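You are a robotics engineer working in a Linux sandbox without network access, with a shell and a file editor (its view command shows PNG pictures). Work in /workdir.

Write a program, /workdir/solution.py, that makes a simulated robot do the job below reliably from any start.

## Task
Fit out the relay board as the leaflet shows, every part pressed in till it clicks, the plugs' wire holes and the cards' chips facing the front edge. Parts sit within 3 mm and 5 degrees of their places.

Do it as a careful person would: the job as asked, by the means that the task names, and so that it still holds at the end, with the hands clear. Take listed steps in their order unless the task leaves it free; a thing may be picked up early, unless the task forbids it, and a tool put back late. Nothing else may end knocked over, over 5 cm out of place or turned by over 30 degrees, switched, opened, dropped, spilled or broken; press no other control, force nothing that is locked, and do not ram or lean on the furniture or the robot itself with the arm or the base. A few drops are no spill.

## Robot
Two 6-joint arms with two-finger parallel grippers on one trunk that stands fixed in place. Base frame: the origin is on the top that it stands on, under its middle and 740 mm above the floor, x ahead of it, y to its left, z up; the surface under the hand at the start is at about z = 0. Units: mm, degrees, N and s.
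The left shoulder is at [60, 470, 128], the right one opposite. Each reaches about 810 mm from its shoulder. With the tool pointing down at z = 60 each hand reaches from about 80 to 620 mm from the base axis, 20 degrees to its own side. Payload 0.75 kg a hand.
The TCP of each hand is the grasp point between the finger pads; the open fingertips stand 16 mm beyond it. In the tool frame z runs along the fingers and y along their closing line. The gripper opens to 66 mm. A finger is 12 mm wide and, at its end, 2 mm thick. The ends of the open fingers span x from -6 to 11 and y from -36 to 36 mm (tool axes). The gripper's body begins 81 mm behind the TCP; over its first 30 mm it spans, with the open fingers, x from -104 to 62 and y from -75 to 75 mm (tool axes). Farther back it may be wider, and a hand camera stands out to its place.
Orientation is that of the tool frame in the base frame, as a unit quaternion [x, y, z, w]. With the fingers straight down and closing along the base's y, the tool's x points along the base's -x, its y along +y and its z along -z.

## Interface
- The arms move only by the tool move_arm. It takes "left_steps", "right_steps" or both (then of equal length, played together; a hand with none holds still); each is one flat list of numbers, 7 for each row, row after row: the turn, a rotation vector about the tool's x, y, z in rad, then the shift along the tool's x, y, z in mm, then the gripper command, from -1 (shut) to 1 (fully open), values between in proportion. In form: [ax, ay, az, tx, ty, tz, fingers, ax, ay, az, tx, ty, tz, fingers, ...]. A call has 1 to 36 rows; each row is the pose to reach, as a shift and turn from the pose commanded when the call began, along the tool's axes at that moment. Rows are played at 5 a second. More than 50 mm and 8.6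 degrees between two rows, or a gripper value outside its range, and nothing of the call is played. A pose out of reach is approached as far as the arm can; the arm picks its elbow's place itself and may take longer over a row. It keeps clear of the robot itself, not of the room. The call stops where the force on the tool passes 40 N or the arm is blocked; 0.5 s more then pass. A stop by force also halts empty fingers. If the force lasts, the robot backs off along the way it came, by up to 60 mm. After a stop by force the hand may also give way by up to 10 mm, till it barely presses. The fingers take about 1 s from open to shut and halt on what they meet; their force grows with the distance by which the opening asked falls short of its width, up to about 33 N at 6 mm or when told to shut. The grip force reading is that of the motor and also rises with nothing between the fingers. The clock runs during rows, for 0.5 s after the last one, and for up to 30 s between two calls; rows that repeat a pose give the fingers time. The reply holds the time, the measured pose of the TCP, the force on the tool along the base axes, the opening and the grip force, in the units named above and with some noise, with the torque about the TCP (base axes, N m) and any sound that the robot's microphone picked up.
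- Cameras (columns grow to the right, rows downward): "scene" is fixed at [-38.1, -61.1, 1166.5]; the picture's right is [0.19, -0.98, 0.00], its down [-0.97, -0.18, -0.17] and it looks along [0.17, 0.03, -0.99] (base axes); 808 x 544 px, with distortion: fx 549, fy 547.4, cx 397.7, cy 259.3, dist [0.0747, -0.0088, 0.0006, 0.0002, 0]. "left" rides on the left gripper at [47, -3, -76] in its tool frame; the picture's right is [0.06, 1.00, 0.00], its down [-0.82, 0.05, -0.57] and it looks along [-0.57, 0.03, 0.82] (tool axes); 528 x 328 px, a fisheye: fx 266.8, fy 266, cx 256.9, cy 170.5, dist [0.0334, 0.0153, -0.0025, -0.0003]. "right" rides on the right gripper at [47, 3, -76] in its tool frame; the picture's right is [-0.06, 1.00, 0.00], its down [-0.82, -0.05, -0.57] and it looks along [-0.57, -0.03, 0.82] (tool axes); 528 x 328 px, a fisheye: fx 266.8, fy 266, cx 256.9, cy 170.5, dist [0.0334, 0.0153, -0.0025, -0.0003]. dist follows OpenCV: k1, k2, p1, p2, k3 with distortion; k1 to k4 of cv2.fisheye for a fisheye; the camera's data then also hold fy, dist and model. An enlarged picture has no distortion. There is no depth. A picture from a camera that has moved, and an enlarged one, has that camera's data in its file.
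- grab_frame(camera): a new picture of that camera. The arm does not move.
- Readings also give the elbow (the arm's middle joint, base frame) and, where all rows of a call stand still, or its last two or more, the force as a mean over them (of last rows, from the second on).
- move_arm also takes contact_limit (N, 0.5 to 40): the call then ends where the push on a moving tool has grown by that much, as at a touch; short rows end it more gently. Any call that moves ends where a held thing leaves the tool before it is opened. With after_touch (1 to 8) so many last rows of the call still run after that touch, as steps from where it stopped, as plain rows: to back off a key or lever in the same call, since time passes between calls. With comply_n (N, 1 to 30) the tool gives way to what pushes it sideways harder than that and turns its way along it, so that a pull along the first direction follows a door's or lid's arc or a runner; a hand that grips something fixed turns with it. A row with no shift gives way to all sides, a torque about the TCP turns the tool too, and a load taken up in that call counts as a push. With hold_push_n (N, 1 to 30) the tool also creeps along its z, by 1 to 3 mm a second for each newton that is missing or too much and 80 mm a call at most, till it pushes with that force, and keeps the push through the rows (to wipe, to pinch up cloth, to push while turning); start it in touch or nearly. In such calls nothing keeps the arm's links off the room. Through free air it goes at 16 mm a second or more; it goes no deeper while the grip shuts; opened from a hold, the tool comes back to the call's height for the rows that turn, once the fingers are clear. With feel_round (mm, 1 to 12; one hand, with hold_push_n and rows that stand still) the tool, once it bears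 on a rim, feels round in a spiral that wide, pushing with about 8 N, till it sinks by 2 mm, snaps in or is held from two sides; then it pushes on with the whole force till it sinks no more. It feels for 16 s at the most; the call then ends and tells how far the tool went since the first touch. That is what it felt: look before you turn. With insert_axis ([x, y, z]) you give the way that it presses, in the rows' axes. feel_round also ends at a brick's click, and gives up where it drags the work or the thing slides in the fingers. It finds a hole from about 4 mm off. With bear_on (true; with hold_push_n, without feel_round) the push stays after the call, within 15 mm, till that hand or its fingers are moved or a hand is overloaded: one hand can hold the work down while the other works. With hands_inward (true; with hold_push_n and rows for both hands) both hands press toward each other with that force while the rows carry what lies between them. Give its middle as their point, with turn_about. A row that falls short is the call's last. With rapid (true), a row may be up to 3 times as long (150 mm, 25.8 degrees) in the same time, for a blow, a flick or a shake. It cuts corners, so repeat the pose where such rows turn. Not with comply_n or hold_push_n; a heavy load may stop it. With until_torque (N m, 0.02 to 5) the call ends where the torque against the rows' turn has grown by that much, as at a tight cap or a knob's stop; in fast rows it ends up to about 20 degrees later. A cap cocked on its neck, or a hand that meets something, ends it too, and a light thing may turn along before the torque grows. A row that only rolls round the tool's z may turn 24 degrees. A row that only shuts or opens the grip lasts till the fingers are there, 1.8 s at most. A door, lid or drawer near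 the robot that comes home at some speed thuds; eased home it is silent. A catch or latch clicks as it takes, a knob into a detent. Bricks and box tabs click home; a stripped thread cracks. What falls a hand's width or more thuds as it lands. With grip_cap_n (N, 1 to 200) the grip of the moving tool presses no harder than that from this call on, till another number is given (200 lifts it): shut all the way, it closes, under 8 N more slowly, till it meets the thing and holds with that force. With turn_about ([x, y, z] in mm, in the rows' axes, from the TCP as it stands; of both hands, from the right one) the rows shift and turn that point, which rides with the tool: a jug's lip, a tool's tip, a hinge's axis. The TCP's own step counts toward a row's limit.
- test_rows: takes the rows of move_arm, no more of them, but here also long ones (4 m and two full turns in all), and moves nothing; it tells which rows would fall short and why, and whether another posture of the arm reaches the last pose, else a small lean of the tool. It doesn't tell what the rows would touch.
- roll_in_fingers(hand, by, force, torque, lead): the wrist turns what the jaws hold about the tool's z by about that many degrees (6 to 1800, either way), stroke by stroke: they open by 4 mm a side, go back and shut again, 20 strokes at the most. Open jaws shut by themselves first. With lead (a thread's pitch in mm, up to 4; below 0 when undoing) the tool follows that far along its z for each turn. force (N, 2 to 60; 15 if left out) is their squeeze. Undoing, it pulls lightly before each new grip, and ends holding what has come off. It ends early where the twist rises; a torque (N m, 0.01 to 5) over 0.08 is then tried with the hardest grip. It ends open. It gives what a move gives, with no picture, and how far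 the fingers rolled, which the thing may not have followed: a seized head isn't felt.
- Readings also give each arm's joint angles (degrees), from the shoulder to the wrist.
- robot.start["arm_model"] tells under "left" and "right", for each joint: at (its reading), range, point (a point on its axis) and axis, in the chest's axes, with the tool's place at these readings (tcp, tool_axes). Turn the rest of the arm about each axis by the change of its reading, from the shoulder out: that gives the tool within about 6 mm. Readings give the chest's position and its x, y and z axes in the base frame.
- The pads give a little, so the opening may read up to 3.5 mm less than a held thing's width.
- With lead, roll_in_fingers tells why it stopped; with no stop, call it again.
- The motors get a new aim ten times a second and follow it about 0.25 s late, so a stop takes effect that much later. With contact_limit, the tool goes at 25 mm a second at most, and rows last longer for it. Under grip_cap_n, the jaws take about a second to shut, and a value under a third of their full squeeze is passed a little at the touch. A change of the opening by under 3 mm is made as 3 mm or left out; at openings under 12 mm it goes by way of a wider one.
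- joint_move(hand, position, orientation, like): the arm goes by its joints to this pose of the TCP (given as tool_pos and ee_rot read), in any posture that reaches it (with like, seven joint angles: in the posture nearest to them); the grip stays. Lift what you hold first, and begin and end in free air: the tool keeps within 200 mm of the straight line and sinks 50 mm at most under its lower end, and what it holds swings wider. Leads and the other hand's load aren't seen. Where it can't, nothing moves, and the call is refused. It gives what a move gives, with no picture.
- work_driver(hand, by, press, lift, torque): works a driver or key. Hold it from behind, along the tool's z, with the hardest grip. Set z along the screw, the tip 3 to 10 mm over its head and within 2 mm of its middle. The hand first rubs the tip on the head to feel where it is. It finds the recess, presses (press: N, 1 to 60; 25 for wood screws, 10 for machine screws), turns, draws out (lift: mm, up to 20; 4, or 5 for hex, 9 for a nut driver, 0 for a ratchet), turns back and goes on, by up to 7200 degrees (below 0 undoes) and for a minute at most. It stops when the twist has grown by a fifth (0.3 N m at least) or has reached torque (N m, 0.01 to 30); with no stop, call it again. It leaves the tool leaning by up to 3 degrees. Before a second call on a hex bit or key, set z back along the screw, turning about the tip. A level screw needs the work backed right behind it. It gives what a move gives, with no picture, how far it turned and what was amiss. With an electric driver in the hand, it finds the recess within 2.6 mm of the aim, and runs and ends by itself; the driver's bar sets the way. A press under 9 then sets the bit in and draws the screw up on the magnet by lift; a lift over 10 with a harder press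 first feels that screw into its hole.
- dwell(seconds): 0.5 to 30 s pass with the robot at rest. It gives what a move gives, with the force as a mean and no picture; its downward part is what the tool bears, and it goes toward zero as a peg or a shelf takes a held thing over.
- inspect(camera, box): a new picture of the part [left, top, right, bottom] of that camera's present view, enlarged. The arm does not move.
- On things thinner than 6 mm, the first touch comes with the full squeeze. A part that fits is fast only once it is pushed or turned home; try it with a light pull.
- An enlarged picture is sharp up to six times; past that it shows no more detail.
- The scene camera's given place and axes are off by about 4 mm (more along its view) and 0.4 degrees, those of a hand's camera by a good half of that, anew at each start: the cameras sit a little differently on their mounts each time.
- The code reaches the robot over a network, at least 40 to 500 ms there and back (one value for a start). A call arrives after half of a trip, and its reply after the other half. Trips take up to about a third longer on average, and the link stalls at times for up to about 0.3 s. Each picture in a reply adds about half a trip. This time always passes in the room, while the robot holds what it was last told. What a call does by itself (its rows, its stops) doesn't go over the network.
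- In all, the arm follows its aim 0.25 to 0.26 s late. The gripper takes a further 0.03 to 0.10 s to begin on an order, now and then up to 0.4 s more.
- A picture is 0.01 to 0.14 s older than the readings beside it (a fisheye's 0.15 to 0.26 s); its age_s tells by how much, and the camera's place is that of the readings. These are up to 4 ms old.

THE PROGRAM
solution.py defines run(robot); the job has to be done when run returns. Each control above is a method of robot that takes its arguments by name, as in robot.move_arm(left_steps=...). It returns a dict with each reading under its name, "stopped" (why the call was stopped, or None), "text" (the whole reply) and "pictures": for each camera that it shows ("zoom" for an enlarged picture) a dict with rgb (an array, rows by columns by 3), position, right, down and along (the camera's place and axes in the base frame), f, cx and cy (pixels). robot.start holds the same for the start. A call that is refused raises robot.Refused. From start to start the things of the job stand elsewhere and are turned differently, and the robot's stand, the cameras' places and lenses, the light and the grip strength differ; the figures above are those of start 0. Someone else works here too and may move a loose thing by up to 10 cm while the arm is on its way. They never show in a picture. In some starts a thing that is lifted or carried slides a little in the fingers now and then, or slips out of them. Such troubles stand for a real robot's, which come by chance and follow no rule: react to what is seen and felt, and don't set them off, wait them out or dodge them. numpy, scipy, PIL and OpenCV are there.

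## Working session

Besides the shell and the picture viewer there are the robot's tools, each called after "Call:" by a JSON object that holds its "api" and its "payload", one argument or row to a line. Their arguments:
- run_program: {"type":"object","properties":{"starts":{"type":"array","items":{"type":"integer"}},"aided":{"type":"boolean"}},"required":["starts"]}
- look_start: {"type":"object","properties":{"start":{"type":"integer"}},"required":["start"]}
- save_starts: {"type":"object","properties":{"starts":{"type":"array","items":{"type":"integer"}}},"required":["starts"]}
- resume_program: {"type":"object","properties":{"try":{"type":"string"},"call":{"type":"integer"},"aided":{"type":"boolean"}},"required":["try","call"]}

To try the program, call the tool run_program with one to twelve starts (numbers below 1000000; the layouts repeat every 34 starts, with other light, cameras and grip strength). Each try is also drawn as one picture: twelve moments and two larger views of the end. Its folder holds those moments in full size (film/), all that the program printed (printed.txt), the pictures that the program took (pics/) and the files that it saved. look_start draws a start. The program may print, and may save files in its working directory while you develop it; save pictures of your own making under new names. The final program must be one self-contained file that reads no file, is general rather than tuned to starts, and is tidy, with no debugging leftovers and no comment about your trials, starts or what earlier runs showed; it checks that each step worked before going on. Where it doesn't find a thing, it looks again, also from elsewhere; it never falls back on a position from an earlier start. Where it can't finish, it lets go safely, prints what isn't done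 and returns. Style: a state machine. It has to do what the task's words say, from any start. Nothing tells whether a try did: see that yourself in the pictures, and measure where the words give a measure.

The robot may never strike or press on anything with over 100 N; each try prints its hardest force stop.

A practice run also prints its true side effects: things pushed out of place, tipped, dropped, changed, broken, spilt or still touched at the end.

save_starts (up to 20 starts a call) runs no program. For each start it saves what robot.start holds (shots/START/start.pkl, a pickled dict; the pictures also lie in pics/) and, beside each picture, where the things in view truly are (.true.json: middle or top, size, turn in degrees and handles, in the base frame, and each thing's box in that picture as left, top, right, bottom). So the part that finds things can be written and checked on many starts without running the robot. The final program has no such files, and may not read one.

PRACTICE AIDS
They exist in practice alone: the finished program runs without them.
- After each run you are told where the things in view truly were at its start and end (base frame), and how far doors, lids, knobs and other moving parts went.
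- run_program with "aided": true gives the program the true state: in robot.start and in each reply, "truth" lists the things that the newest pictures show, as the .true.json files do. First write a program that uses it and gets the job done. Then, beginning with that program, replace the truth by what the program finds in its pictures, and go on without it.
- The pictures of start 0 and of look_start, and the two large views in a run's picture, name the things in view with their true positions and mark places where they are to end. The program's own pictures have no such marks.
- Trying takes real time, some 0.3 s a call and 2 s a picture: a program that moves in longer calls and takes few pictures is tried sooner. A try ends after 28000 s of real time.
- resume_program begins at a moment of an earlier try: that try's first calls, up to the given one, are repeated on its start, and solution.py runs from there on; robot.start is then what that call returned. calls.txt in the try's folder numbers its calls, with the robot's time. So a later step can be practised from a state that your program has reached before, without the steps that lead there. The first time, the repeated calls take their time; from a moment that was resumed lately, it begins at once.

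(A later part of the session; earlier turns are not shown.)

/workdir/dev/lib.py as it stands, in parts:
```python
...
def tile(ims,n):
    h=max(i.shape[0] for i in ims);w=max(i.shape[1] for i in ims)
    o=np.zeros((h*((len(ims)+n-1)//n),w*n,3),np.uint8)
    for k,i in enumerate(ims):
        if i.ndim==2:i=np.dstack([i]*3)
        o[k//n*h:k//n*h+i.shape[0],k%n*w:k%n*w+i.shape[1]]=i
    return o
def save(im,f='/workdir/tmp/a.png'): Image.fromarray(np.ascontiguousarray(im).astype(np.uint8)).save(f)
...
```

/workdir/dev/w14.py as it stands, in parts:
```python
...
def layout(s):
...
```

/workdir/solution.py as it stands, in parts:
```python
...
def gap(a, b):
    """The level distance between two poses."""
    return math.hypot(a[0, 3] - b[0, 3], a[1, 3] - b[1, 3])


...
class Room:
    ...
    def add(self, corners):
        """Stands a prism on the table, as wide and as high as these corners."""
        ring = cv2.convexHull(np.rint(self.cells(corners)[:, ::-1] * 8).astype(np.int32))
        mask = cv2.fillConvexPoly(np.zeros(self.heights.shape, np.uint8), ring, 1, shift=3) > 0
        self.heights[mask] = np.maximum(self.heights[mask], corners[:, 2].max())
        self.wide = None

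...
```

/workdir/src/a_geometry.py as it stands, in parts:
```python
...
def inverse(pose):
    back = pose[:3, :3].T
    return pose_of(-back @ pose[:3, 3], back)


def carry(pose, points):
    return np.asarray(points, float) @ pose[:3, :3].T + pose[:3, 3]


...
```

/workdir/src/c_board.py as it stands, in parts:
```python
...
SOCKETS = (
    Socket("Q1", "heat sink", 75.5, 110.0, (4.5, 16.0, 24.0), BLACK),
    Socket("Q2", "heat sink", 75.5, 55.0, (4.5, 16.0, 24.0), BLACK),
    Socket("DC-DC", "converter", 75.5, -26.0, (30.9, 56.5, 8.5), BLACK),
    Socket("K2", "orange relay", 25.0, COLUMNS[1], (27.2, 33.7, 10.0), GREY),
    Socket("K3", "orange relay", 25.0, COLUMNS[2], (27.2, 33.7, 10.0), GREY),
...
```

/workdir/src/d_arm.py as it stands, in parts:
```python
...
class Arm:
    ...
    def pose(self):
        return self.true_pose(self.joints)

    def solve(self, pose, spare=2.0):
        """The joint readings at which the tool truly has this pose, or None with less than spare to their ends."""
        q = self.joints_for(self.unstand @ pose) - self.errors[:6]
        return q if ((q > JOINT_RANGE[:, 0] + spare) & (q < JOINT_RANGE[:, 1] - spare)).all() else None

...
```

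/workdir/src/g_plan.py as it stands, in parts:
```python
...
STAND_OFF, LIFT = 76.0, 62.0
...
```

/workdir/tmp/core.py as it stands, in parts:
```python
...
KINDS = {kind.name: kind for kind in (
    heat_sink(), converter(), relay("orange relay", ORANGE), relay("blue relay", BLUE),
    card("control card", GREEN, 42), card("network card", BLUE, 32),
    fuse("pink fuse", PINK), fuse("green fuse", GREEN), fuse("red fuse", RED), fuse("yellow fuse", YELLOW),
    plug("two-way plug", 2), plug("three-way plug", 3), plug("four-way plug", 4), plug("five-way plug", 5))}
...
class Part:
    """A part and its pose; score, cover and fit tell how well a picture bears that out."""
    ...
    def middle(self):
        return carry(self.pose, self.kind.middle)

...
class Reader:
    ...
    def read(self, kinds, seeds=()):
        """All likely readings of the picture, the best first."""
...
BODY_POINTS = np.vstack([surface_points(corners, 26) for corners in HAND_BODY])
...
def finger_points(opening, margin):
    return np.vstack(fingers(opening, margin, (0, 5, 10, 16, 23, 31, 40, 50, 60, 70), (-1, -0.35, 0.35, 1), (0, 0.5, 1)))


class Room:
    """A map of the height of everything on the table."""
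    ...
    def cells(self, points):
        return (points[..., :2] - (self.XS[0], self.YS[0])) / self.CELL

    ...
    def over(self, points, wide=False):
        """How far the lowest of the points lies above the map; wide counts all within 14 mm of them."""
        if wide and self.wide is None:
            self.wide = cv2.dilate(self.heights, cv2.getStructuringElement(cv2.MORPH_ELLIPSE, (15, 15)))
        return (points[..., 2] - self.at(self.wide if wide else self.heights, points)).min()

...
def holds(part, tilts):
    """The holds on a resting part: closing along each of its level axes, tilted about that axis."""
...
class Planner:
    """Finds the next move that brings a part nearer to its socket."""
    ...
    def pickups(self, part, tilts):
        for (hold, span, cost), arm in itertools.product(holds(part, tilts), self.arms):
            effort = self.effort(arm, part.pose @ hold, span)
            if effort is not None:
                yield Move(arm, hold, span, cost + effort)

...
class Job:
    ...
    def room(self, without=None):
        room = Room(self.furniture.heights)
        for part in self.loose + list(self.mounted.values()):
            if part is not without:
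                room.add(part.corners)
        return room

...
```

```bash
cd /workdir; cat src/g_plan.py src/h_job.py
```

```text
# ---------------------------------------------------------------- planning

GRIP_GAP = 6.0
STAND_OFF, LIFT = 76.0, 62.0
SMALL_TILTS, LARGE_TILTS = (0, -12, 12, -24, 24), (-54, -50, -46, -42, -36, 36, 40, 44)


@dataclass
class Move:
    """Which arm takes a part, by which hold (the tool's pose in the part's frame), and where it puts it."""
    arm: Arm
    hold: np.ndarray
    span: float
    cost: float
    target: np.ndarray = None
    inserts: bool = False


def holds(part, tilts):
    """The holds on a resting part: closing along each of its level axes, tilted about that axis."""
    kind, body = part.kind, carry(part.pose, part.kind.body)
    lying_card = kind.lean != 90 and not part.upright
    centre = carry(part.pose, UP * 18) if lying_card else (body.min(0) + body.max(0)) / 2
    if not lying_card:
        centre[:2] = carry(part.pose, (kind.body.min(0) + kind.body.max(0)) / 2)[:2]
    top = centre[2] + 1 if lying_card else body[:, 2].max()
    for axis, span in enumerate(np.ptp(kind.body, axis=0)):
        if abs(part.pose[2, axis]) > 0.05 or span < 6:
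            continue
        for turn, tilt in itertools.product((-90, 90), tilts):
            slant = math.radians(tilt)
            tip = max(top - kind.bite, 0.3 if lying_card else 2.0) + 5.6 * abs(math.sin(slant))
            middle = (top + tip) / 2
            tool = facing((*centre[:2], middle), heading(part.pose[:, axis]) + turn, tilt, (tip - middle) / math.cos(slant))
            yield inverse(part.pose) @ tool @ shift(*-FINGERTIP), span, abs(tilt) / 12 + 0.5 * (axis != 1)


class Planner:
    """Finds the next move that brings a part nearer to its socket."""

    def __init__(self, arms, room, part, seat, rng):
        self.arms, self.room, self.part, self.rng = arms, room, part, rng
        kind = part.kind
        self.fits = []
        for hold, span, cost in holds(Part(kind, kind.rests[0]), SMALL_TILTS):
            for arm, target in itertools.product(arms, [seat] + [seat @ turn_z(180)] * (not kind.keyed)):
                effort = self.effort(arm, target @ hold, span)
                if effort is not None:
                    self.fits.append(Move(arm, hold, span, cost + 2 * effort, target, True))
        self.fits.sort(key=lambda move: move.cost)

    def effort(self, arm, tool, span):
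        """How awkward it is to grip or let go at this pose, or None where it cannot be done."""
        q = arm.solve(tool, 5)
        points = finger_points(round(min(span + 2 * GRIP_GAP, FULL_OPENING)), 2.5)
        if q is None or not self.room.free(tool, points, -1.6):
            return None
        for away in (shift(z=LIFT) @ tool, tool @ shift(z=-STAND_OFF), tool @ shift(z=-25)):
            if arm.solve(away, 4) is None or not self.room.free(away, points, -1.6):
                return None
        cramped = np.maximum(20 - np.minimum(q - JOINT_RANGE[:, 0], JOINT_RANGE[:, 1] - q), 0).sum() / 15
        return cramped + max(50 - q[2], 0) / 10 + max(18 - self.room.over(carry(tool, BODY_POINTS), True), 0) / 4

    def insertion(self, part):
        """The best move from this pose straight into the socket, or None."""
        best = None
        for move in self.fits if part.upright else ():
            if best is not None and move.cost >= best.cost:
                break
            effort = self.effort(move.arm, part.pose @ move.hold, move.span)
            if effort is not None and (best is None or move.cost + effort < best.cost):
                best = replace(move, cost=move.cost + effort)
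        return best

    def pickups(self, part, tilts):
        for (hold, span, cost), arm in itertools.product(holds(part, tilts), self.arms):
            effort = self.effort(arm, part.pose @ hold, span)
            if effort is not None:
                yield Move(arm, hold, span, cost + effort)

    def righting(self, part):
        """A hold by which a lying part could be stood up from this pose, or None."""
        steep = [move for move in self.pickups(part, LARGE_TILTS) if move.hold[2, 2] < -0.57]
        return min(steep, key=lambda move: move.cost, default=None)

    def spots(self, arm, onward):
        """Free places that the arm can reach, and one of the onward arms too; the handiest first."""
        grid = level_grid((60, 440), (-480, 481), 0, 20).reshape(-1, 3).astype(float)
        space = self.room.CELL * cv2.distanceTransform((self.room.heights == 0).astype(np.uint8), cv2.DIST_L2, 3)
        space = self.room.at(space, grid)
        reaches = [np.min([np.linalg.norm((grid - a.shoulder[:3, 3])[:, :2], axis=1) for a in arms], 0)
                   for arms in ([arm], onward)]
        cost = (np.maximum(75 - space, 0) / 20 + np.linalg.norm(grid - self.part.middle, axis=1) / 250
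                + sum(np.maximum(abs(reach - 350) - 110, 0) / 50 for reach in reaches) + self.rng.random(len(grid)))
        usable = (space > np.linalg.norm(self.part.kind.size[:2]) / 2 + 8) & (np.max(reaches, 0) < 690)
        return grid[usable][np.argsort(cost[usable])][:70]

    def staging(self, pickups, rests, onward, then):
        """The best of the pickups that sets the part down in one of these rests where then finds a next move."""
        found = []
        for arm in self.arms:
            ways = [(move, rest) for move in pickups for rest in rests if move.arm is arm
                    and (rest @ move.hold)[2, 2] < -0.57 and abs((rest @ move.hold)[2, 1]) < 0.12]
            ways = sorted(ways, key=lambda way: way[0].cost)[:10]
            for rank, spot in enumerate(self.spots(arm, onward) if ways else ()):
                if len(found) >= 12:
                    break
                for yaw, (move, rest) in itertools.product(np.arange(0, 360, 30) + 30 * self.rng.random(), ways):
                    target = shift(*spot) @ turn_z(yaw) @ rest
                    effort = self.effort(arm, target @ move.hold, move.span)
                    following = None if effort is None else then(Part(self.part.kind, target))
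                    if following is not None:
                        found.append(replace(move, cost=move.cost + effort + following.cost + rank / 20, target=target))
        return min(found, key=lambda move: move.cost, default=None)

    def carry_on(self, pickups):
        """The best place to put the part down, for these ways of picking it up."""
        rests, inserters = self.part.kind.rests, list({move.arm for move in self.fits}) or self.arms

        def any_pickup(part):
            return next(self.pickups(part, (0,)), None)

        return (self.staging(pickups, rests[:1], inserters, self.insertion)
                or (None if self.part.upright else self.staging(pickups, rests[:1], self.arms, any_pickup)
                    or self.staging(pickups, rests[1:], self.arms, self.righting))
                or self.staging(pickups, rests, self.arms, any_pickup))

    def next_move(self):
        return self.insertion(self.part) or self.carry_on(list(self.pickups(self.part, SMALL_TILTS + LARGE_TILTS)))
# ---------------------------------------------------------------- the job

CALIBRATION_VIEWS = ((0, 0, 0, 190), (55, 5, 10, 150), (-55, 5, -10, 150), (0, -25, 0, 130), (0, 25, 0, 170),
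                     (100, 10, 0, 190), (-25, -10, 22, 230), (25, 0, -22, 120), (-100, 15, 0, 150))
SURVEY_VIEWS = ((500, 400, 0, -20), (470, 200, 0, -15), (370, 230, 0, 0), (270, 230, 0, 10), (160, 130, 0, 10),
                (60, 190, -20, 15), (130, 260, -90, 10), (230, 480, 0, 10), (360, 480, 0, 5), (170, 640, 45, 10))
OPEN_HAND = finger_points(66, 2.5)


class Job:
    """The state machine: each state does its step, checks it and names the next state."""

    def __init__(self, robot):
        self.robot = robot
        self.arms = [Arm(robot, name) for name in ("left", "right")]
        self.rng = np.random.default_rng(0)
        self.board = self.leaflet = None
        self.furniture = Room()
        self.loose, self.mounted = [], {}
        self.tries = collections.Counter()
        self.parked = set()
        self.socket = self.part = self.move = None
        self.held = False

    def run(self):
        state = self.locate
        while state is not None:
            note('STATE', state.__name__)
            try:
                state = state()
            except Stopped as trouble:
                print(f"{state.__name__}: {trouble}")
                note('STOPPED', trouble)
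                state = self.recover

    # ------------------------------------------------------------ moving about

    def room(self, without=None):
        room = Room(self.furniture.heights)
        for part in self.loose + list(self.mounted.values()):
            if part is not without:
                room.add(part.corners)
        return room

    def airspace(self):
        """The room as if the tallest part might stand anywhere."""
        room = self.room(self.part if self.held else None)
        np.maximum(room.heights, TALLEST_PART, out=room.heights)
        return room

    def way(self, arm, pose, points=OPEN_HAND):
        goal = arm.solve(pose)
        return None if goal is None else self.airspace().route(arm, arm.aim, goal, points)

    def travel(self, arm, path, opening=None):
        """Takes a path through the air, once the other arm is out of the way."""
        if path is None:
            raise Stopped("no clear way")
        for other in self.arms:
            if other is not arm:
                self.park(other)
        self.parked.discard(arm)
        arm.glide(path, opening)

    def park(self, arm):
        if arm not in self.parked:
            path = self.way(arm, facing((260, 480 * arm.side, 230), 0, 0))
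            if path is None:
                raise Stopped("no clear way")
            arm.glide(path, FULL_OPENING)
            self.parked.add(arm)

    def visit(self, arm, poses):
        """Takes the open hand to the first of these poses that it can get to; gives that pose or None."""
        room = self.airspace()
        for pose in poses:
            if arm.solve(pose) is not None and room.free(pose, OPEN_HAND, 10):
                path = self.way(arm, pose)
                if path is not None:
                    self.travel(arm, path, FULL_OPENING)
                    return pose
        return None

    # ------------------------------------------------------------ the board

    def furnish(self, tall_things=()):
        """Maps what stands fixed: the robot, the board, the leaflet and other tall things."""
        self.furniture = room = Room()
        for corners in ROBOT_BODY + list(tall_things):
            room.add(corners)
        room.add(carry(self.board, box(*BOARD_SIZE, (0, 8))))
        for socket in SOCKETS:
            room.add(carry(self.board, socket.housing().corners))
        for w in np.arange(0, LEAFLET_LENGTH, 12):
            room.add(carry(self.leaflet, box((w * 0.5 - 4, 250), LEAFLET_WIDTH + 16, (0, (w + 12) * 0.866))))

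    def locate(self):
        """Finds the board and the leaflet roughly, from the scene camera."""
        for arm in self.arms:
            self.park(arm)
        for _ in range(3):
            picture = self.robot.grab_frame(camera="scene")["pictures"]["scene"]
            view = View(picture, given_pose(picture))
            (self.board, board_match), (self.leaflet, leaflet_match) = find_board(view), find_leaflet(view)
            note('board', self.board[:2, 3], board_match, 'leaflet', self.leaflet[:2, 3], leaflet_match)
            if board_match > 0.4 and leaflet_match > 0.3:
                self.furnish()
                return self.calibrate
        return self.finish

    def calibrate(self):
        """Learns each arm's errors from pictures of its fingertips and of the board."""
        sights, rough = [], self.board
        for arm in self.arms:
            view = arm.look((257, 150), 125)
            tips = measure_fingertips(view, arm.width)
            for yaw, tilt, roll, back in CALIBRATION_VIEWS:
                turn = turn_z(yaw - 30 * arm.side) @ turn_x(roll) @ facing((0, 0, 0), 0, tilt, back) @ shift(25)
                places = (carry(self.board, (-25, y * arm.side, 0)) for y in (30, 55, 80, 105))
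                if self.visit(arm, (shift(*place) @ turn for place in places)) is None:
                    continue
                guess = self.board if arm.errors.any() else find_board(arm.look())[0]
                close = arm.look((257, 125), 125)
                edges = measure_board(close, guess)
                if edges is not None:
                    sights += [(arm, close, edges, False)] + [(arm, view, tips, True)] * 3 * (tips is not None)
                    tips = None
                    self.board, residual = calibrate(self.arms, self.board, sights)
                    note(arm.name, len(edges.points), f'{residual:.2f}', self.board[:2, 3], arm.errors)
            if sum(sight[0] is arm and not sight[3] for sight in sights) < 4:
                self.tries["calibrate"] += 1
                return self.calibrate if self.tries["calibrate"] < 3 else self.finish
        self.leaflet = self.board @ inverse(rough) @ self.leaflet
        self.furnish()
        dump(kind='board', board=self.board, leaflet=self.leaflet)  # note
        return self.take_stock

    # ------------------------------------------------------------ finding parts

    def missing(self):
        wanted = collections.Counter(socket.takes for socket in SOCKETS if socket.name not in self.mounted)
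        return [KINDS[name] for name in wanted - collections.Counter(part.kind.name for part in self.loose)]

    def survey(self, arm, place, yaw, tilt):
        """A wide look at the table round a place, or None where the arm cannot get there."""
        poses = (facing(place, yaw + turn, tilt + lean, back) @ shift(-10)
                 for lean in (0, -15, 15, -30) for turn in (0, 40, -40, 90, -90) for back in (230, 170))
        if self.visit(arm, poses) is None:
            return None
        hidden = [carry(self.board, box(*np.add(BOARD_SIZE, 8), (-BOARD_TOP, 12))),
                  leaflet_points(self.leaflet, (-218, 218), (-4, LEAFLET_LENGTH)).reshape(-1, 3)]
        hidden += [part.corners for part in self.mounted.values()] + ROBOT_BODY[:2] + ROBOT_BODY[3:]
        return Survey(arm.look(), hidden, self.board[0, 3] + 140)

    def follow_up(self, surveys, dismissed):
        """Examines the spots of these surveys that no known part accounts for, the plainest to see first."""
        spots = [spot for survey in surveys for spot in survey.spots]
        spots.sort(key=lambda spot: (spot[0] <= DARK) * 1000 + np.linalg.norm((spot[1] - spot[2])[:2]))
        for shade, place, eye in spots:
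            ray = (place - eye) / np.linalg.norm(place - eye)
            known = [part.middle for part in self.loose] + dismissed
            explained = any(np.linalg.norm(np.cross(point - eye, ray)) < 23 for point in known)
            if not explained and any(SHADE[solid.colour] == shade for kind in self.missing() for solid in kind.solids):
                if self.examine(place) is None:
                    dismissed.append(place)

    def take_stock(self):
        """Surveys each side of the table and examines what lies there."""
        tall_things, dismissed = [], []
        jitter = 35 * min(self.tries["stock"], 2)
        for arm in self.arms[::-1]:
            surveys = []
            for x, y, yaw, tilt in SURVEY_VIEWS if self.missing() else ():
                place = np.array([x, y * arm.side, 0]) + jitter * self.rng.uniform(-1, 1, 3) * [1, 1, 0]
                survey = self.survey(arm, place, yaw * arm.side + jitter * self.rng.uniform(-1, 1), tilt)
                if survey is not None:
                    surveys.append(survey)
            if not self.tries["stock"]:
                tall_things += [thing for survey in surveys for thing in survey.tall]
                self.furnish(tall_things)
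            self.follow_up(surveys, dismissed)
        self.tries["stock"] += 1
        note('missing', [k.name for k in self.missing()])
        return self.take_stock if self.missing() and self.tries["stock"] < 2 else self.choose

    def viewpoints(self, arm, place, part, taken):
        """Poses from which to see a part, unlike those taken: its ends if it lies, else its corners."""
        outward = heading(place - arm.shoulder[:3, 3])
        if part is None:
            angles = [(turn + outward, tilt) for tilt in (-15, 8) for turn in (0, 60, -60, 120, -120, 180)]
        else:
            axis = heading(part.pose[:, 0 if abs(part.pose[2, 2]) > 0.9 else 2])
            turns = (40, 140, -40, -140) if abs(part.pose[2, 2]) > 0.9 else (18, -162, -25, 155, 50, -130, -50, 130)
            angles = [(axis + turn, tilt) for tilt in (-24, -10) for turn in turns]
            angles += [(outward + turn, 10) for turn in (0, 90, -90)]
        angles += [(outward + turn, tilt) for tilt in (-30, -42) for turn in (0, 35, -35)]
        for yaw, tilt in angles:
            for back in (95, 130):
                pose = facing(place, yaw, tilt, back)
                eye = carry(pose, arm.mount[:3, 3])
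                if all(np.linalg.norm(eye - other) > 55 for other in taken):
                    yield pose

    def examine(self, place):
        """Looks at a place from several sides till it is sure what lies there; keeps and gives that part."""
        arms = sorted(self.arms, key=lambda arm: np.linalg.norm(place - arm.shoulder[:3, 3]) + 80 * (arm in self.parked))
        best, best_rating, readings, taken, blanks = None, 0.0, [], [], 0
        while len(taken) < 7 and blanks < 3:
            arm = next((arm for arm in arms if self.visit(arm, self.viewpoints(arm, place, best, taken)) is not None), None)
            if arm is None:
                break
            view = arm.look_at(box(64, 64, 44) + place, 0)
            taken.append(view.pose[:3, 3])
            readings = Reader(view, place).read(self.missing(), [part for part in readings[:3] if part.cover > 0.6])
            rating = rate(readings)
            note('read', place, f'{rating:.2f}', [(p.kind.name, int(p.score), round(p.fit, 2), round(p.cover, 2)) for p in readings[:2]])
            blanks += rating < 0.1 and best is None
            if rating > max(best_rating, 0.1):
                best, best_rating, place = readings[0], rating, readings[0].middle
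            if rating >= 1:
                break
        if best_rating < 0.4:
            return None
        best.fresh = True
        self.loose = [part for part in self.loose if np.linalg.norm(part.middle - best.middle) > 12] + [best]
        note('found', best.kind.name, best.middle, best.pose[:3, 2], heading(best.pose[:, 1]))
        return best

    def search(self):
        """The part is not where it was thought to be: looks at that place, then round it."""
        place = self.part.middle * [1, 1, 0] + [0, 0, 12]
        self.loose = [part for part in self.loose if part is not self.part]
        kind, dismissed = self.part.kind, []
        arm = min(self.arms, key=lambda arm: np.linalg.norm(place - arm.shoulder[:3, 3]))
        for offset in ((0, 0), (90, 0), (-90, 0), (0, 130), (0, -130)):
            survey = self.survey(arm, place + [*offset, 0], 0, 5)
            if survey is not None:
                self.follow_up([survey], dismissed)
            if kind not in self.missing():
                break
        return self.choose

    # ------------------------------------------------------------ one part at a time

    def choose(self):
        """Takes the next empty socket in the leaflet's order and plans the next move for it."""
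        todo = [socket for socket in SOCKETS if socket.name not in self.mounted and self.tries[socket.name] < 12]
        if not todo:
            return self.finish
        self.socket = todo[0]
        self.tries[self.socket.name] += 1
        seat = self.board @ self.socket.seat()
        parts = sorted((part for part in self.loose if part.kind.name == self.socket.takes),
                       key=lambda part: (not part.upright, gap(part.pose, seat)))
        if not parts:
            self.tries[self.socket.name] += 4
            return self.take_stock
        for self.part in parts:
            self.move = Planner(self.arms, self.room(self.part), self.part, seat, self.rng).next_move()
            if self.move is not None:
                note('PLAN', self.socket.name, self.part.kind.name, self.move.arm.name, self.move.inserts, f'{self.move.cost:.1f}', self.part.middle, self.move.target[:3, 3], 'tilt', [round(math.degrees(math.acos(min(1, -(p @ self.move.hold)[2, 2])))) for p in (self.part.pose, self.move.target)], self.move.span)
                return self.approach
        self.tries[self.socket.name] += 4
        return self.choose

    def approach(self):
        """Stands off the part and checks where it is."""
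        part, move, arm = self.part, self.move, self.move.arm
        self.travel(arm, self.way(arm, part.pose @ move.hold @ shift(z=-STAND_OFF)), FULL_OPENING)
        readings = Reader(arm.look_at(part.corners, 14), part.middle).read([part.kind], [part])
        same = next((reading for reading in readings if reading.like(part)), None)
        note('pre', [(p.like(part), int(p.score), round(p.fit, 2), round(p.cover, 2)) for p in readings[:3]], same and same.middle - part.middle)
        if same is not None and same.fit > 0.5 and same.score > readings[0].score - 25:
            moved = np.linalg.norm(same.middle - part.middle)
            part.pose = same.pose @ turn_z(180 * (same.pose[:3, 1] @ part.pose[:3, 1] < 0))
            return self.grasp if moved < 5 else self.choose
        if part.fresh and part.doubted:
            return self.grasp
        self.loose.remove(part)
        found = self.examine(part.middle)
        if found is None:
            return self.search
        found.doubted = found.like(part) and np.linalg.norm(found.middle - part.middle) < 3
        return self.choose

    def grasp(self):
        """Goes in along the fingers, shuts them and lifts the part."""
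        part, move, arm = self.part, self.move, self.move.arm
        tool = part.pose @ move.hold
        part.fresh = False
        arm.play([arm.aim], move.span + 2 * GRIP_GAP)
        arm.glide(arm.straight(tool @ shift(z=-36), 20))
        arm.home_in(tool @ shift(z=-36), FINGERTIP, 1.0, 1.5)
        arm.play(arm.straight(tool, 6) + [arm.solve(tool, 0)] * 2)
        note('at grasp', carry(tool, FINGERTIP) - carry(arm.pose, FINGERTIP), arm.push)
        arm.play([arm.aim] * 3, 0)
        note('width', arm.width, move.span, arm.reply[arm.name + '_grip_force'])
        if not self.holding():
            raise Stopped("the fingers did not meet the part")
        self.held = True
        move.hold = squeezed(part.kind, inverse(part.pose) @ arm.pose)
        arm.glide(arm.straight(shift(z=12) @ tool, 6) + arm.line(arm.solve(shift(z=12) @ tool, 0), arm.solve(shift(z=LIFT) @ tool, 0), 25))
        self.check_hold()
        return self.insert if move.inserts else self.set_down

    def holding(self):
        return -4.5 < self.move.arm.width - self.move.span < 2.5

    def check_hold(self):
        """Measures how the part sits in the fingers; tells whether it could."""
        kind, move, arm = self.part.kind, self.move, self.move.arm
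        if not self.holding():
            raise Stopped("the part is no longer in the fingers")
        view = arm.look_at(carry(arm.pose @ inverse(move.hold), kind.corners), 14)
        dump(kind='hold', name=kind.name, hold=move.hold, n=view.n)  # note
        hold, fit = measure_hold(view, kind, move.hold)
        note('hold', kind.name, f'{fit:.2f}', step_of(inverse(hold) @ move.hold @ shift(*FINGERTIP))[:3] - FINGERTIP, step_of(inverse(hold) @ move.hold)[3:])
        if fit > 0.5:
            move.hold = hold
        return fit > 0.5

    def load(self):
        """Points over the fingers and the part between them, in the tool frame."""
        part = carry(inverse(self.move.hold), surface_points(self.part.kind.corners, 12))
        return np.vstack([finger_points(round(self.move.span), 2.5), part])

    def let_go(self):
        """Opens the fingers a little and draws them back along their length."""
        arm = self.move.arm
        arm.play([arm.aim] * 2, self.move.span + 2 * GRIP_GAP)
        self.held = False
        tool = arm.true_pose(arm.aim)
        arm.play(arm.straight(tool @ shift(z=-30), 8))
        arm.glide(arm.straight(tool @ shift(z=-STAND_OFF), 25))

    def set_down(self):
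        """Puts the part on the table, where it can be taken by a better hold or by the other hand."""
        part, move, arm = self.part, self.move, self.move.arm
        self.travel(arm, self.way(arm, shift(z=LIFT) @ move.target @ move.hold, self.load()))
        self.check_hold()
        tool = shift(z=0.2) @ move.target @ move.hold
        arm.glide(arm.straight(shift(z=22) @ tool, 20))
        arm.home_in(shift(z=22) @ tool, inverse(move.hold)[:3, 3], 3.0, 1.0)
        arm.play(arm.straight(tool, 5) + [arm.solve(tool, 0)] * 3)
        part.pose = arm.pose @ inverse(move.hold)
        note('set', step_of(inverse(move.target) @ part.pose), arm.push)
        part.pose = shift(*(part.middle - carry(move.target, part.kind.middle)) * [1, 1, 0]) @ move.target
        self.let_go()
        return self.choose

    def insert(self):
        """Brings the part's foot just over its socket."""
        move, arm, socket = self.move, self.move.arm, self.socket
        depth = socket.size[2] - socket.floor
        self.travel(arm, self.way(arm, shift(z=max(depth + 40, LIFT - 8)) @ move.target @ move.hold, self.load()))
        self.check_hold()
        arm.look((257, 125), 125)  # note
        foot = inverse(move.hold)[:3, 3]
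        arm.glide(arm.straight(shift(z=depth + 18) @ move.target @ move.hold, 15))
        hover = shift(z=depth + 4) @ move.target @ move.hold
        arm.glide(arm.straight(hover, 6))
        arm.home_in(hover, foot, 0.3, 1.5)
        return self.press

    def press(self):
        """Lowers the part into its socket and pushes till it clicks."""
        move, arm, socket = self.move, self.move.arm, self.socket
        seated = move.target @ move.hold
        depth = socket.size[2] - socket.floor
        heard, idle = "", arm.push
        for height in [depth - 3.5, *np.arange(min(depth - 7, 12), 0.5, -4), *np.arange(0, -14, -2.0)]:
            path = arm.straight(shift(z=height) @ seated, 2.5)
            heard = arm.play(path + path[-1:])
            offset = step_of(inverse(move.target) @ arm.pose @ inverse(move.hold))
            note(f'press {height:.1f}', offset, arm.reply[arm.name + '_contact_force'], arm.width)
            if "click" in heard or arm.push - idle > 29 or (offset[2] > depth - 2 and arm.push - idle > 12):
                break
        if "click" not in heard:
            if offset[2] > 4:
                raise Stopped("the part did not go into its socket")
        arm.play(arm.straight(shift(z=offset[2]) @ seated, 4))
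        self.loose.remove(self.part)
        self.part.pose = move.target
        self.mounted[socket.name] = self.part
        print(f"{socket.name}: {self.part.kind.name} is in" + " NO CLICK" * ("click" not in heard))
        self.let_go()
        arm.play([arm.aim] * 2, FULL_OPENING)  # note
        arm.look_at(self.part.corners, 25)  # note
        return self.choose

    # ------------------------------------------------------------ trouble and the end

    def recover(self):
        """Gets the hand clear after a stop; puts down what it still holds, or looks for what it lost."""
        self.tries["recover"] += 1
        if self.tries["recover"] > 25:
            return None
        for arm in self.arms:
            if arm not in self.parked:
                if self.move is not None and arm is self.move.arm and not (self.held and self.holding()):
                    arm.play([arm.aim], arm.width + 8)
                goal = arm.raised(arm.aim, arm.pose[2, 3] + 60 * (arm.pose[2, 3] < 130))
                if goal is not None:
                    arm.glide(arm.line(arm.aim, goal, 10) or [arm.aim])
        if self.move is None:
            return self.take_stock if self.tries["stock"] or all(a.errors.any() for a in self.arms) else self.locate
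        if self.held and self.holding():
            self.check_hold()
            self.part.pose = self.move.arm.pose @ inverse(self.move.hold)
            planner = Planner(self.arms, self.room(self.part), self.part, self.board @ self.socket.seat(), self.rng)
            move = planner.carry_on([replace(self.move, inserts=False)])
            if move is None:
                return None
            self.move = move
            return self.set_down
        if self.held:
            self.held, self.part.pose = False, self.move.arm.pose @ inverse(self.move.hold)
        return self.search if self.part in self.loose else self.choose

    def finish(self):
        for arm in self.arms:
            self.park(arm)
        return None


def run(robot):
    robot = Rec(robot)  # note
    job = Job(robot)
    job.run()
    left = [socket.name for socket in SOCKETS if socket.name not in job.mounted]
    print("Not fitted: " + ", ".join(left) if left else "All parts are in.")
    print('cpu', round(time.process_time()), 'clock', _state['clock'], 'calls', _state['n'])  # note
```

```bash
cd /workdir; cat dev/lib.py dev/build.py dev/rec.py dev/w14.py; ls runs | tail -30; ls shots | head -3; ls shots/0 shots/0/pics
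```

```text
import sys,pickle,json,time,os,glob
sys.path.insert(0,'/workdir/dev')
import build
note=lambda *a:None
_t=build.core();open('/workdir/tmp/core.py','w').write(_t)
exec(compile(_t,'/workdir/tmp/core.py','exec'))
from PIL import Image
np.set_printoptions(suppress=True,linewidth=220,precision=2)
def tile(ims,n):
    h=max(i.shape[0] for i in ims);w=max(i.shape[1] for i in ims)
    o=np.zeros((h*((len(ims)+n-1)//n),w*n,3),np.uint8)
    for k,i in enumerate(ims):
        if i.ndim==2:i=np.dstack([i]*3)
        o[k//n*h:k//n*h+i.shape[0],k%n*w:k%n*w+i.shape[1]]=i
    return o
def save(im,f='/workdir/tmp/a.png'): Image.fromarray(np.ascontiguousarray(im).astype(np.uint8)).save(f)
def small(im,w): return cv2.resize(im,(w,int(w*im.shape[0]/im.shape[1])),interpolation=cv2.INTER_AREA)
def gam(im,g=.7): return (255*(im/255.)**g).astype(np.uint8)
def put(im,t,y=12,c=(255,255,0)): cv2.putText(im,str(t),(2,y),0,.4,c,1);return im
def wire(im,view,solids,pose,c=(255,0,255)):
    for s in solids:
        u=view.project(carry(pose,s.corners));cv2.polylines(im,[cv2.convexHull((u*8).astype(np.int32))],True,c,1,cv2.LINE_AA,3)
    return im
class Fake:
    def __init__(s,start): s.start=start
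def start_of(s): return pickle.load(open(f'/workdir/shots/{s}/start.pkl','rb'))
def records(d):
    f=open(f'/workdir/runs/{d}/rec.pkl','rb')
    while True:
        try: yield pickle.load(f)
        except (EOFError,pickle.UnpicklingError): return
def unpack(r):
    r=dict(r)
    if r.get('pictures'): r['pictures']={k:dict(p,rgb=cv2.imdecode(p['rgb'],1)) for k,p in r['pictures'].items()}
    return r
def views(d,want=lambda e:True):
    for e in records(d):
        if e['kind']=='call':last=e
        if e['kind']=='view' and want(e):
            r=unpack(last['r']);p=list(r['pictures'].values())[0]
            v=View(p,e['pose'],[carry(e['tool'],f) for f in fingers(e['width'],2.)])
            v.tool,v.joints,v.tag,v.n,v.h,v.truth,v.width=e['tool'],e['q'],e['tag'],e['n'],e['h'],r.get('truth'),e['width'];yield v
import glob,sys
def core(upto='z'):
    return '\n\n'.join(open(f).read() for f in sorted(glob.glob('/workdir/src/*.py')) if f.split('/')[-1][0]<=upto)
if __name__=='__main__':
    t=core()
    for f in sys.argv[1:]: t+='\n\n'+open(f).read()
    open('/workdir/solution.py','w').write(t)
# ---- development recorder
import pickle, time, os, traceback
_out=open('rec.pkl','wb');_log=open('log.txt','w');_state=dict(n=0,clock=0,tag='')
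def dump(**k): pickle.dump(k,_out);_out.flush()
def note(*a):
    with np.printoptions(precision=2,suppress=True,linewidth=250): print(f"[{_state['n']} {_state['clock']:.0f}]",*a,file=_log,flush=True)
def _pack(r):
    r=dict(r)
    if r.get('pictures'): r['pictures']={k:dict(p,rgb=cv2.imencode('.png',p['rgb'],[cv2.IMWRITE_PNG_COMPRESSION,1])[1]) for k,p in r['pictures'].items()}
    return r
class Rec:
    def __init__(s,robot): s._r=robot;s.start=robot.start;s.Refused=robot.Refused;dump(kind='start',r=_pack(robot.start))
    def __getattr__(s,name):
        def call(**k):
            _state['n']+=1
            try: r=getattr(s._r,name)(**k)
            except s.Refused as e: note('REFUSED',name,e);dump(kind='refused',name=name,k=k,text=str(e));raise
            _state['clock']=r.get('clock',_state['clock']);_state['truth']=r.get('truth',_state.get('truth'))
            dump(kind='call',name=name,k=k,r=_pack(r),n=_state['n'])
            odd=[l for l in r.get('text','').split('\n') if l and not l.startswith(('clock','left_','right_','chest','left joints','right joints'))]
            if name=='move_arm' and odd: note('TEXT',' | '.join(odd)[:300])
            return r
        return call
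_look=Arm.look
def look(s,*a,**k):
    v=_look(s,*a,**k);v.n=_state['n']
    dump(kind='view',h=s.name,pose=v.pose,tool=v.tool,q=v.joints,width=s.width,errors=s.errors,n=v.n,tag=_state['tag']);return v
Arm.look=look
_play=Arm.play
def play(s,path,*a,**k):
    try: return _play(s,path,*a,**k)
    finally: dump(kind='play',h=s.name,path=np.array(path),cmd=s.joints_for(s.command),q=s.joints,drag=s.drag,trim=s.trim.copy(),pose=s.pose,n=_state['n'],tag=_state['tag'],F=s.reply[s.name+'_contact_force'],M=s.reply[s.name+'_moment'])
Arm.play=play
from w3 import *
dump=lambda **k:None
def layout(s):
    st=start_of(s);job=Job(Fake(st));p=st['pictures']['scene'];v=View(p,given_pose(p))
    f=f'../tmp/lay{s}.pkl'
    if not os.path.exists(f):pickle.dump((find_board(v)[0],find_leaflet(v)[0]),open(f,'wb'))
    job.board,job.leaflet=pickle.load(open(f,'rb'));job.furnish([box((490,700),(400,650),(0,130))])
    T=json.load(open(f'../shots/{s}/pics/000_scene.true.json'));T=T if isinstance(T,list) else T['things']
    for t in T:
        k=KINDS[kname(t['name'])];r=k.rests[0] if t['tilt']<5 else min(k.rests[1:],key=lambda r:abs(carry(r,k.corners)[:,2].max()-t['foot_top_z'][1])+abs(r[2,2])*9)
        job.loose.append(Part(k,shift(*t['centre'][:2])@turn_z(t['yaw']-90)@r))
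    return job
if __name__=='__main__':
  for s in map(int,sys.argv[1:]):
    job=layout(s);t0=time.process_time();o=[]
    for so in SOCKETS:
        seat=job.board@so.seat();P=sorted((p for p in job.loose if p.kind.name==so.takes),key=lambda p:(not p.upright,gap(p.pose,seat)))
        if not P:continue
        p=P[0];w=''
        for i in range(6):
            pl=Planner(job.arms,job.room(p),p,seat,job.rng);m=pl.next_move()
            if m is None:w+='NONE'+str(len(pl.fits));break
            a=m.arm;job.part,job.move,job.held=p,m,True
            r=job.airspace().route(a,a.solve(shift(z=LIFT)@p.pose@m.hold),a.solve(shift(z=LIFT)@m.target@m.hold),job.load());job.held=False
            r2=job.airspace().route(a,a.solve(facing((260,480*a.side,230),0,0)),a.solve(p.pose@m.hold@shift(z=-STAND_OFF)),OPEN_HAND)
            w+=(a.name[0].upper() if m.inserts else a.name[0])+'!'*(r is None)+'?'*(r2 is None);p.pose=m.target
            if m.inserts:job.loose.remove(p);job.mounted[so.name]=p;w+=str(round(math.degrees(math.acos(min(1,-m.hold[2,2])))) or '');break
        o.append(w)
    print(s,f'{time.process_time()-t0:.0f}s',' '.join(o))
002_start1
004_start1
005_start1
006_start0
006_start1
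006_start8
007_start0
007_start1
007_start35
007_start69
007_start7
007_start8
008_start0
008_start12
008_start13
008_start18
008_start2
008_start22
008_start26
008_start29
008_start3
008_start31
008_start4
008_start8
0
1
10
shots/0:
pics
start.pkl

shots/0/pics:
000_left.json
000_left.png
000_left.true.json
000_right.json
000_right.png
000_right.true.json
000_scene.json
000_scene.png
000_scene.true.json
```

View /workdir/start0/pics/000_scene.png

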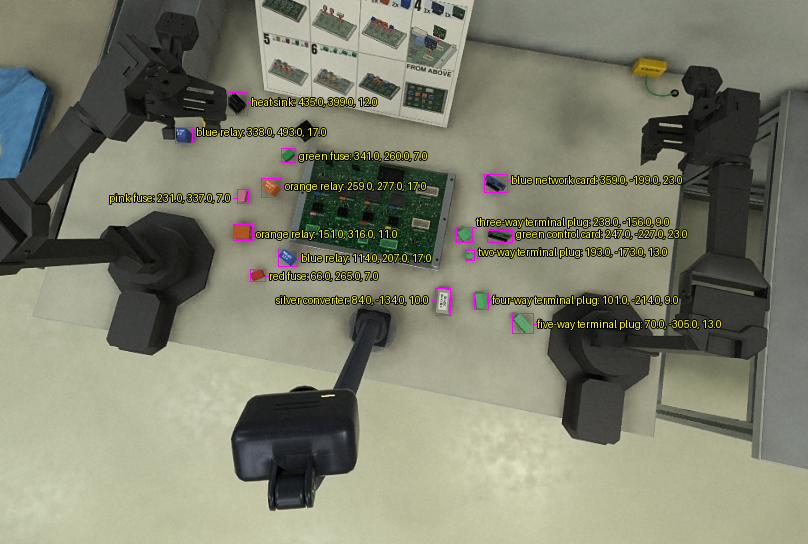

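```bash
cd /workdir/dev; sed -i 's/trim=s.trim.copy()/lags=s.lags.copy()/' rec.py; cat > w15.py <<'E'
from lib import *
for name in ("heat sink","orange relay","control card","pink fuse","three-way plug"):
    k=KINDS[name]
    for ri,r in enumerate(k.distinct_rests[1:]):
        p=Part(k,r);o=[]
        for hold,span,cost in holds(p,(-58,-54,-50,-46,-42,36,40,44)):
            if hold[2,2]>-0.4 or abs(hold[2,1])>.1: continue
            a,b=r@hold,k.rests[0]@hold
            tl=lambda t:math.degrees(math.atan2(-t[2,0],-t[2,2]))
            f=finger_points(round(min(span+12,66)),0.0)
            o.append(f'{tl(a):.0f}/{tl(b):.0f} body {carry(a,BODY_POINTS)[:,2].min():.0f}/{carry(b,BODY_POINTS)[:,2].min():.0f} tip {carry(a,f)[:,2].min():.1f}/{carry(b,f)[:,2].min():.0f} m {carry(a,finger_points(round(min(span+12,66)),2.5))[:,2].min():.1f}')
        if ri==0:print(name,ri,*o,sep='\n   ')
E
python w15.py; ls ../pics ../tmp | head -60
```

```text
heat sink
   0
   -36/54 body 25/16 tip 6.0/7 m 4.5
   -40/50 body 15/22 tip 6.0/7 m 4.4
   -44/46 body 5/29 tip 6.0/6 m 4.3
   58/-32 body 7/32 tip 6.0/3 m 3.9
   54/-36 body 15/23 tip 6.0/4 m 4.0
   50/-40 body 22/14 tip 6.0/5 m 4.1
   46/-44 body 29/5 tip 6.0/6 m 4.2
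   42/-48 body 36/-4 tip 6.0/6 m 4.3
orange relay
   0
   -36/54 body 23/16 tip 4.5/8 m 3.0
   -40/50 body 14/23 tip 4.5/7 m 2.9
   -44/46 body 4/29 tip 4.5/7 m 2.8
   58/-32 body 6/33 tip 4.5/4 m 2.4
   54/-36 body 13/24 tip 4.5/5 m 2.5
   50/-40 body 20/15 tip 4.5/6 m 2.6
   46/-44 body 27/6 tip 4.5/6 m 2.7
   42/-48 body 34/-3 tip 4.5/7 m 2.8
control card
   0
   -36/60 body 19/10 tip 0.3/12 m -1.2
   -40/56 body 10/17 tip 0.3/13 m -1.3
   -44/52 body -0/24 tip 0.3/13 m -1.4
   58/-38 body 2/27 tip 0.3/14 m -1.8
   54/-42 body 9/17 tip 0.3/13 m -1.7
   50/-46 body 16/7 tip 0.3/13 m -1.6
   46/-50 body 23/-3 tip 0.3/13 m -1.5
   42/-54 body 30/-13 tip 0.3/13 m -1.4
pink fuse
   0
   -36/54 body 21/15 tip 2.0/6 m 0.5
   -40/50 body 11/22 tip 2.0/6 m 0.4
   -44/46 body 1/29 tip 2.0/6 m 0.3
   58/-32 body 3/34 tip 2.0/5 m -0.1
   54/-36 body 11/24 tip 2.0/5 m -0.0
   50/-40 body 18/15 tip 2.0/6 m 0.1
   46/-44 body 25/5 tip 2.0/6 m 0.2
   42/-48 body 32/-5 tip 2.0/6 m 0.3
three-way plug
   0
   -36/54 body 25/18 tip 5.7/10 m 4.2
   -40/50 body 15/25 tip 5.7/9 m 4.1
   -44/46 body 5/32 tip 5.7/9 m 4.0
   58/-32 body 7/37 tip 5.7/8 m 3.6
   54/-36 body 14/28 tip 5.7/9 m 3.7
   50/-40 body 21/18 tip 5.7/9 m 3.8
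   46/-44 body 28/9 tip 5.7/9 m 3.9
   42/-48 body 35/-1 tip 5.7/9 m 4.0
../pics:

../tmp:
a.png
b.png
ba0.pkl
ba1.pkl
ba8.pkl
boardviews.pkl
c.png
cal.pkl
core.py
d.png
id.pkl
lay0.pkl
lay1.pkl
lay10.pkl
lay11.pkl
lay12.pkl
lay13.pkl
lay14.pkl
lay15.pkl
lay16.pkl
lay17.pkl
lay18.pkl
lay19.pkl
lay2.pkl
lay20.pkl
lay21.pkl
lay22.pkl
lay23.pkl
lay24.pkl
lay25.pkl
lay26.pkl
lay27.pkl
lay28.pkl
lay29.pkl
lay3.pkl
lay30.pkl
lay31.pkl
lay32.pkl
lay33.pkl
lay4.pkl
lay5.pkl
lay6.pkl
lay7.pkl
lay8.pkl
lay9.pkl
m0.png
m1.png
m2.png
m3.png
m4.png
m5.png
moves.pkl
p1.txt
```

```bash
cd /workdir/src; python - <<'E'
import re
p='g_plan.py';t=open(p).read()
t=t.replace("(-54, -50, -46, -42, -36, 36, 40, 44)","(-55, -51, 36, 39)")
t=t.replace("-0.57","-STEEPEST").replace("STAND_OFF, LIFT = 76.0, 62.0","STAND_OFF, LIFT = 76.0, 62.0\nSTEEPEST = math.cos(math.radians(58))")
t=t.replace("points, -1.6)","points, -2.0)")
open(p,'w').write(t)
E
cd ../dev; (python w14.py 0 1 2 5 11 13 > ../tmp/p1.txt &  python w14.py 14 16 21 30 33 3 > ../tmp/p2.txt; wait); cat ../tmp/p1.txt ../tmp/p2.txt
```

```text
0 6s lL R L llL L L R R lL llL llL lL rrR24 R24 R rrR
1 6s llL R L lL lL llL12 R rR lL NONE60 llL llL12 llL rrR R R
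2 5s NONE36 NONE34 R L L L lL12 R rR llL llL lL NONE60 R24 rR12 R rrR
5 5s llL12 R L12 lL24 L lR R R llL llL lL24 NONE40 R R R rR
11 4s lL R12 L L12 L lL R rrR llL lL lL NONE64 R24 rrR R rR
13 6s llL L L L L lL R R llL NONE40 llL llL L24 rR24 rR24 R
14 5s lL R L L L lL12 rrR R NONE44 llL llL lR rR24 rR12 R R
16 6s llL R L lL lL lL12 NONE9 R lL llL NONE66 lL12 rR12 rrR R R
21 7s NONE40 NONE36 R L12 llL24 L lR rrR R llL llL lL24 llL24 R24 rR R rR
30 8s llL R L lL lL llL R R llL llL l!l!L lL R12 rrR rrR rR
33 6s llL R L llL lL lL R R llL llL NONE68 llL rrR24 R24 R!12 R
3 6s llL R L12 lL24 L llR R rR lL lL llR12 llL24 R rR rl!L12 R
```

```bash
cd /workdir/dev; cat > w16.py <<'E'
from w14 import *
ims=[]
for s in (1,2,5,11,13,14,16,21,33):
    job=layout(s)
    for so in SOCKETS:
        seat=job.board@so.seat();P=sorted((p for p in job.loose if p.kind.name==so.takes),key=lambda p:(not p.upright,gap(p.pose,seat)))
        if not P:continue
        p=P[0];room=job.room(p);pl=Planner(job.arms,room,p,seat,job.rng)
        pk=list(pl.pickups(p,SMALL_TILTS+LARGE_TILTS))
        if not pk:
            c=collections.Counter()
            for (hold,span,cost),arm in itertools.product(holds(p,SMALL_TILTS+LARGE_TILTS),job.arms):
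                tool=p.pose@hold;pts=finger_points(round(min(span+12,66)),2.5)
                if arm.solve(tool,5) is None:c['ik']+=1
                elif room.over(carry(tool,pts))<-2:c['fing']+=1
                elif room.over(carry(tool,BODY_POINTS),True)<6:c['body']+=1
                else:c['away']+=1
            print(s,so.name,p.kind.name,p.middle.round(),p.upright,dict(c),'board',carry(inverse(job.board),p.middle).round())
            r,cc=np.rint(room.cells(p.middle)).astype(int);H=room.heights.copy();room2=Room();room2.add(p.corners)
            im=np.dstack([(H*4).clip(0,255)]*3).astype(np.uint8);im[room2.heights>0]=(255,0,0)
            ims.append(put(cv2.resize(im[r-60:r+60,cc-60:cc+60][::-1,::-1],None,fx=2,fy=2,interpolation=0),f'{s} {so.name}'))
        job.loose.remove(p);p.pose=seat;job.mounted[so.name]=p
save(tile(ims,4))
E
python w16.py
```

```text
1 F2 green fuse [500. 359.   7.] False {'fing': 17, 'ik': 48, 'body': 7} board [194. 371. -17.]
2 Q1 heat sink [441.  -2.  12.] False {'ik': 40, 'fing': 32} board [123. -14. -12.]
2 F4 yellow fuse [133. 372.   7.] False {'fing': 19, 'ik': 53} board [-185.  360.  -17.]
5 F4 yellow fuse [452. -93.   7.] False {'ik': 50, 'body': 6, 'fing': 16} board [143.  12. -17.]
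11 F4 yellow fuse [83. 10.  7.] False {'ik': 25, 'fing': 28, 'body': 19} board [-175.    7.  -17.]
13 F2 green fuse [484. 475.   7.] False {'fing': 33, 'ik': 39} board [181. 370. -17.]
14 F1 pink fuse [ 47. 355.   7.] False {'fing': 19, 'ik': 53} board [-259.  346.  -17.]
16 CONTROL control card [ 319. -202.    5.] False {'ik': 18, 'fing': 18} board [  16. -196.  -19.]
16 F3 red fuse [456. 384.   7.] False {'ik': 47, 'fing': 15, 'body': 10} board [153. 390. -17.]
21 Q1 heat sink [439. -18.  12.] False {'ik': 40, 'fing': 32} board [127.  78. -12.]
33 F3 red fuse [102. 354.   7.] False {'fing': 19, 'ik': 53} board [-150.  306.  -17.]
```

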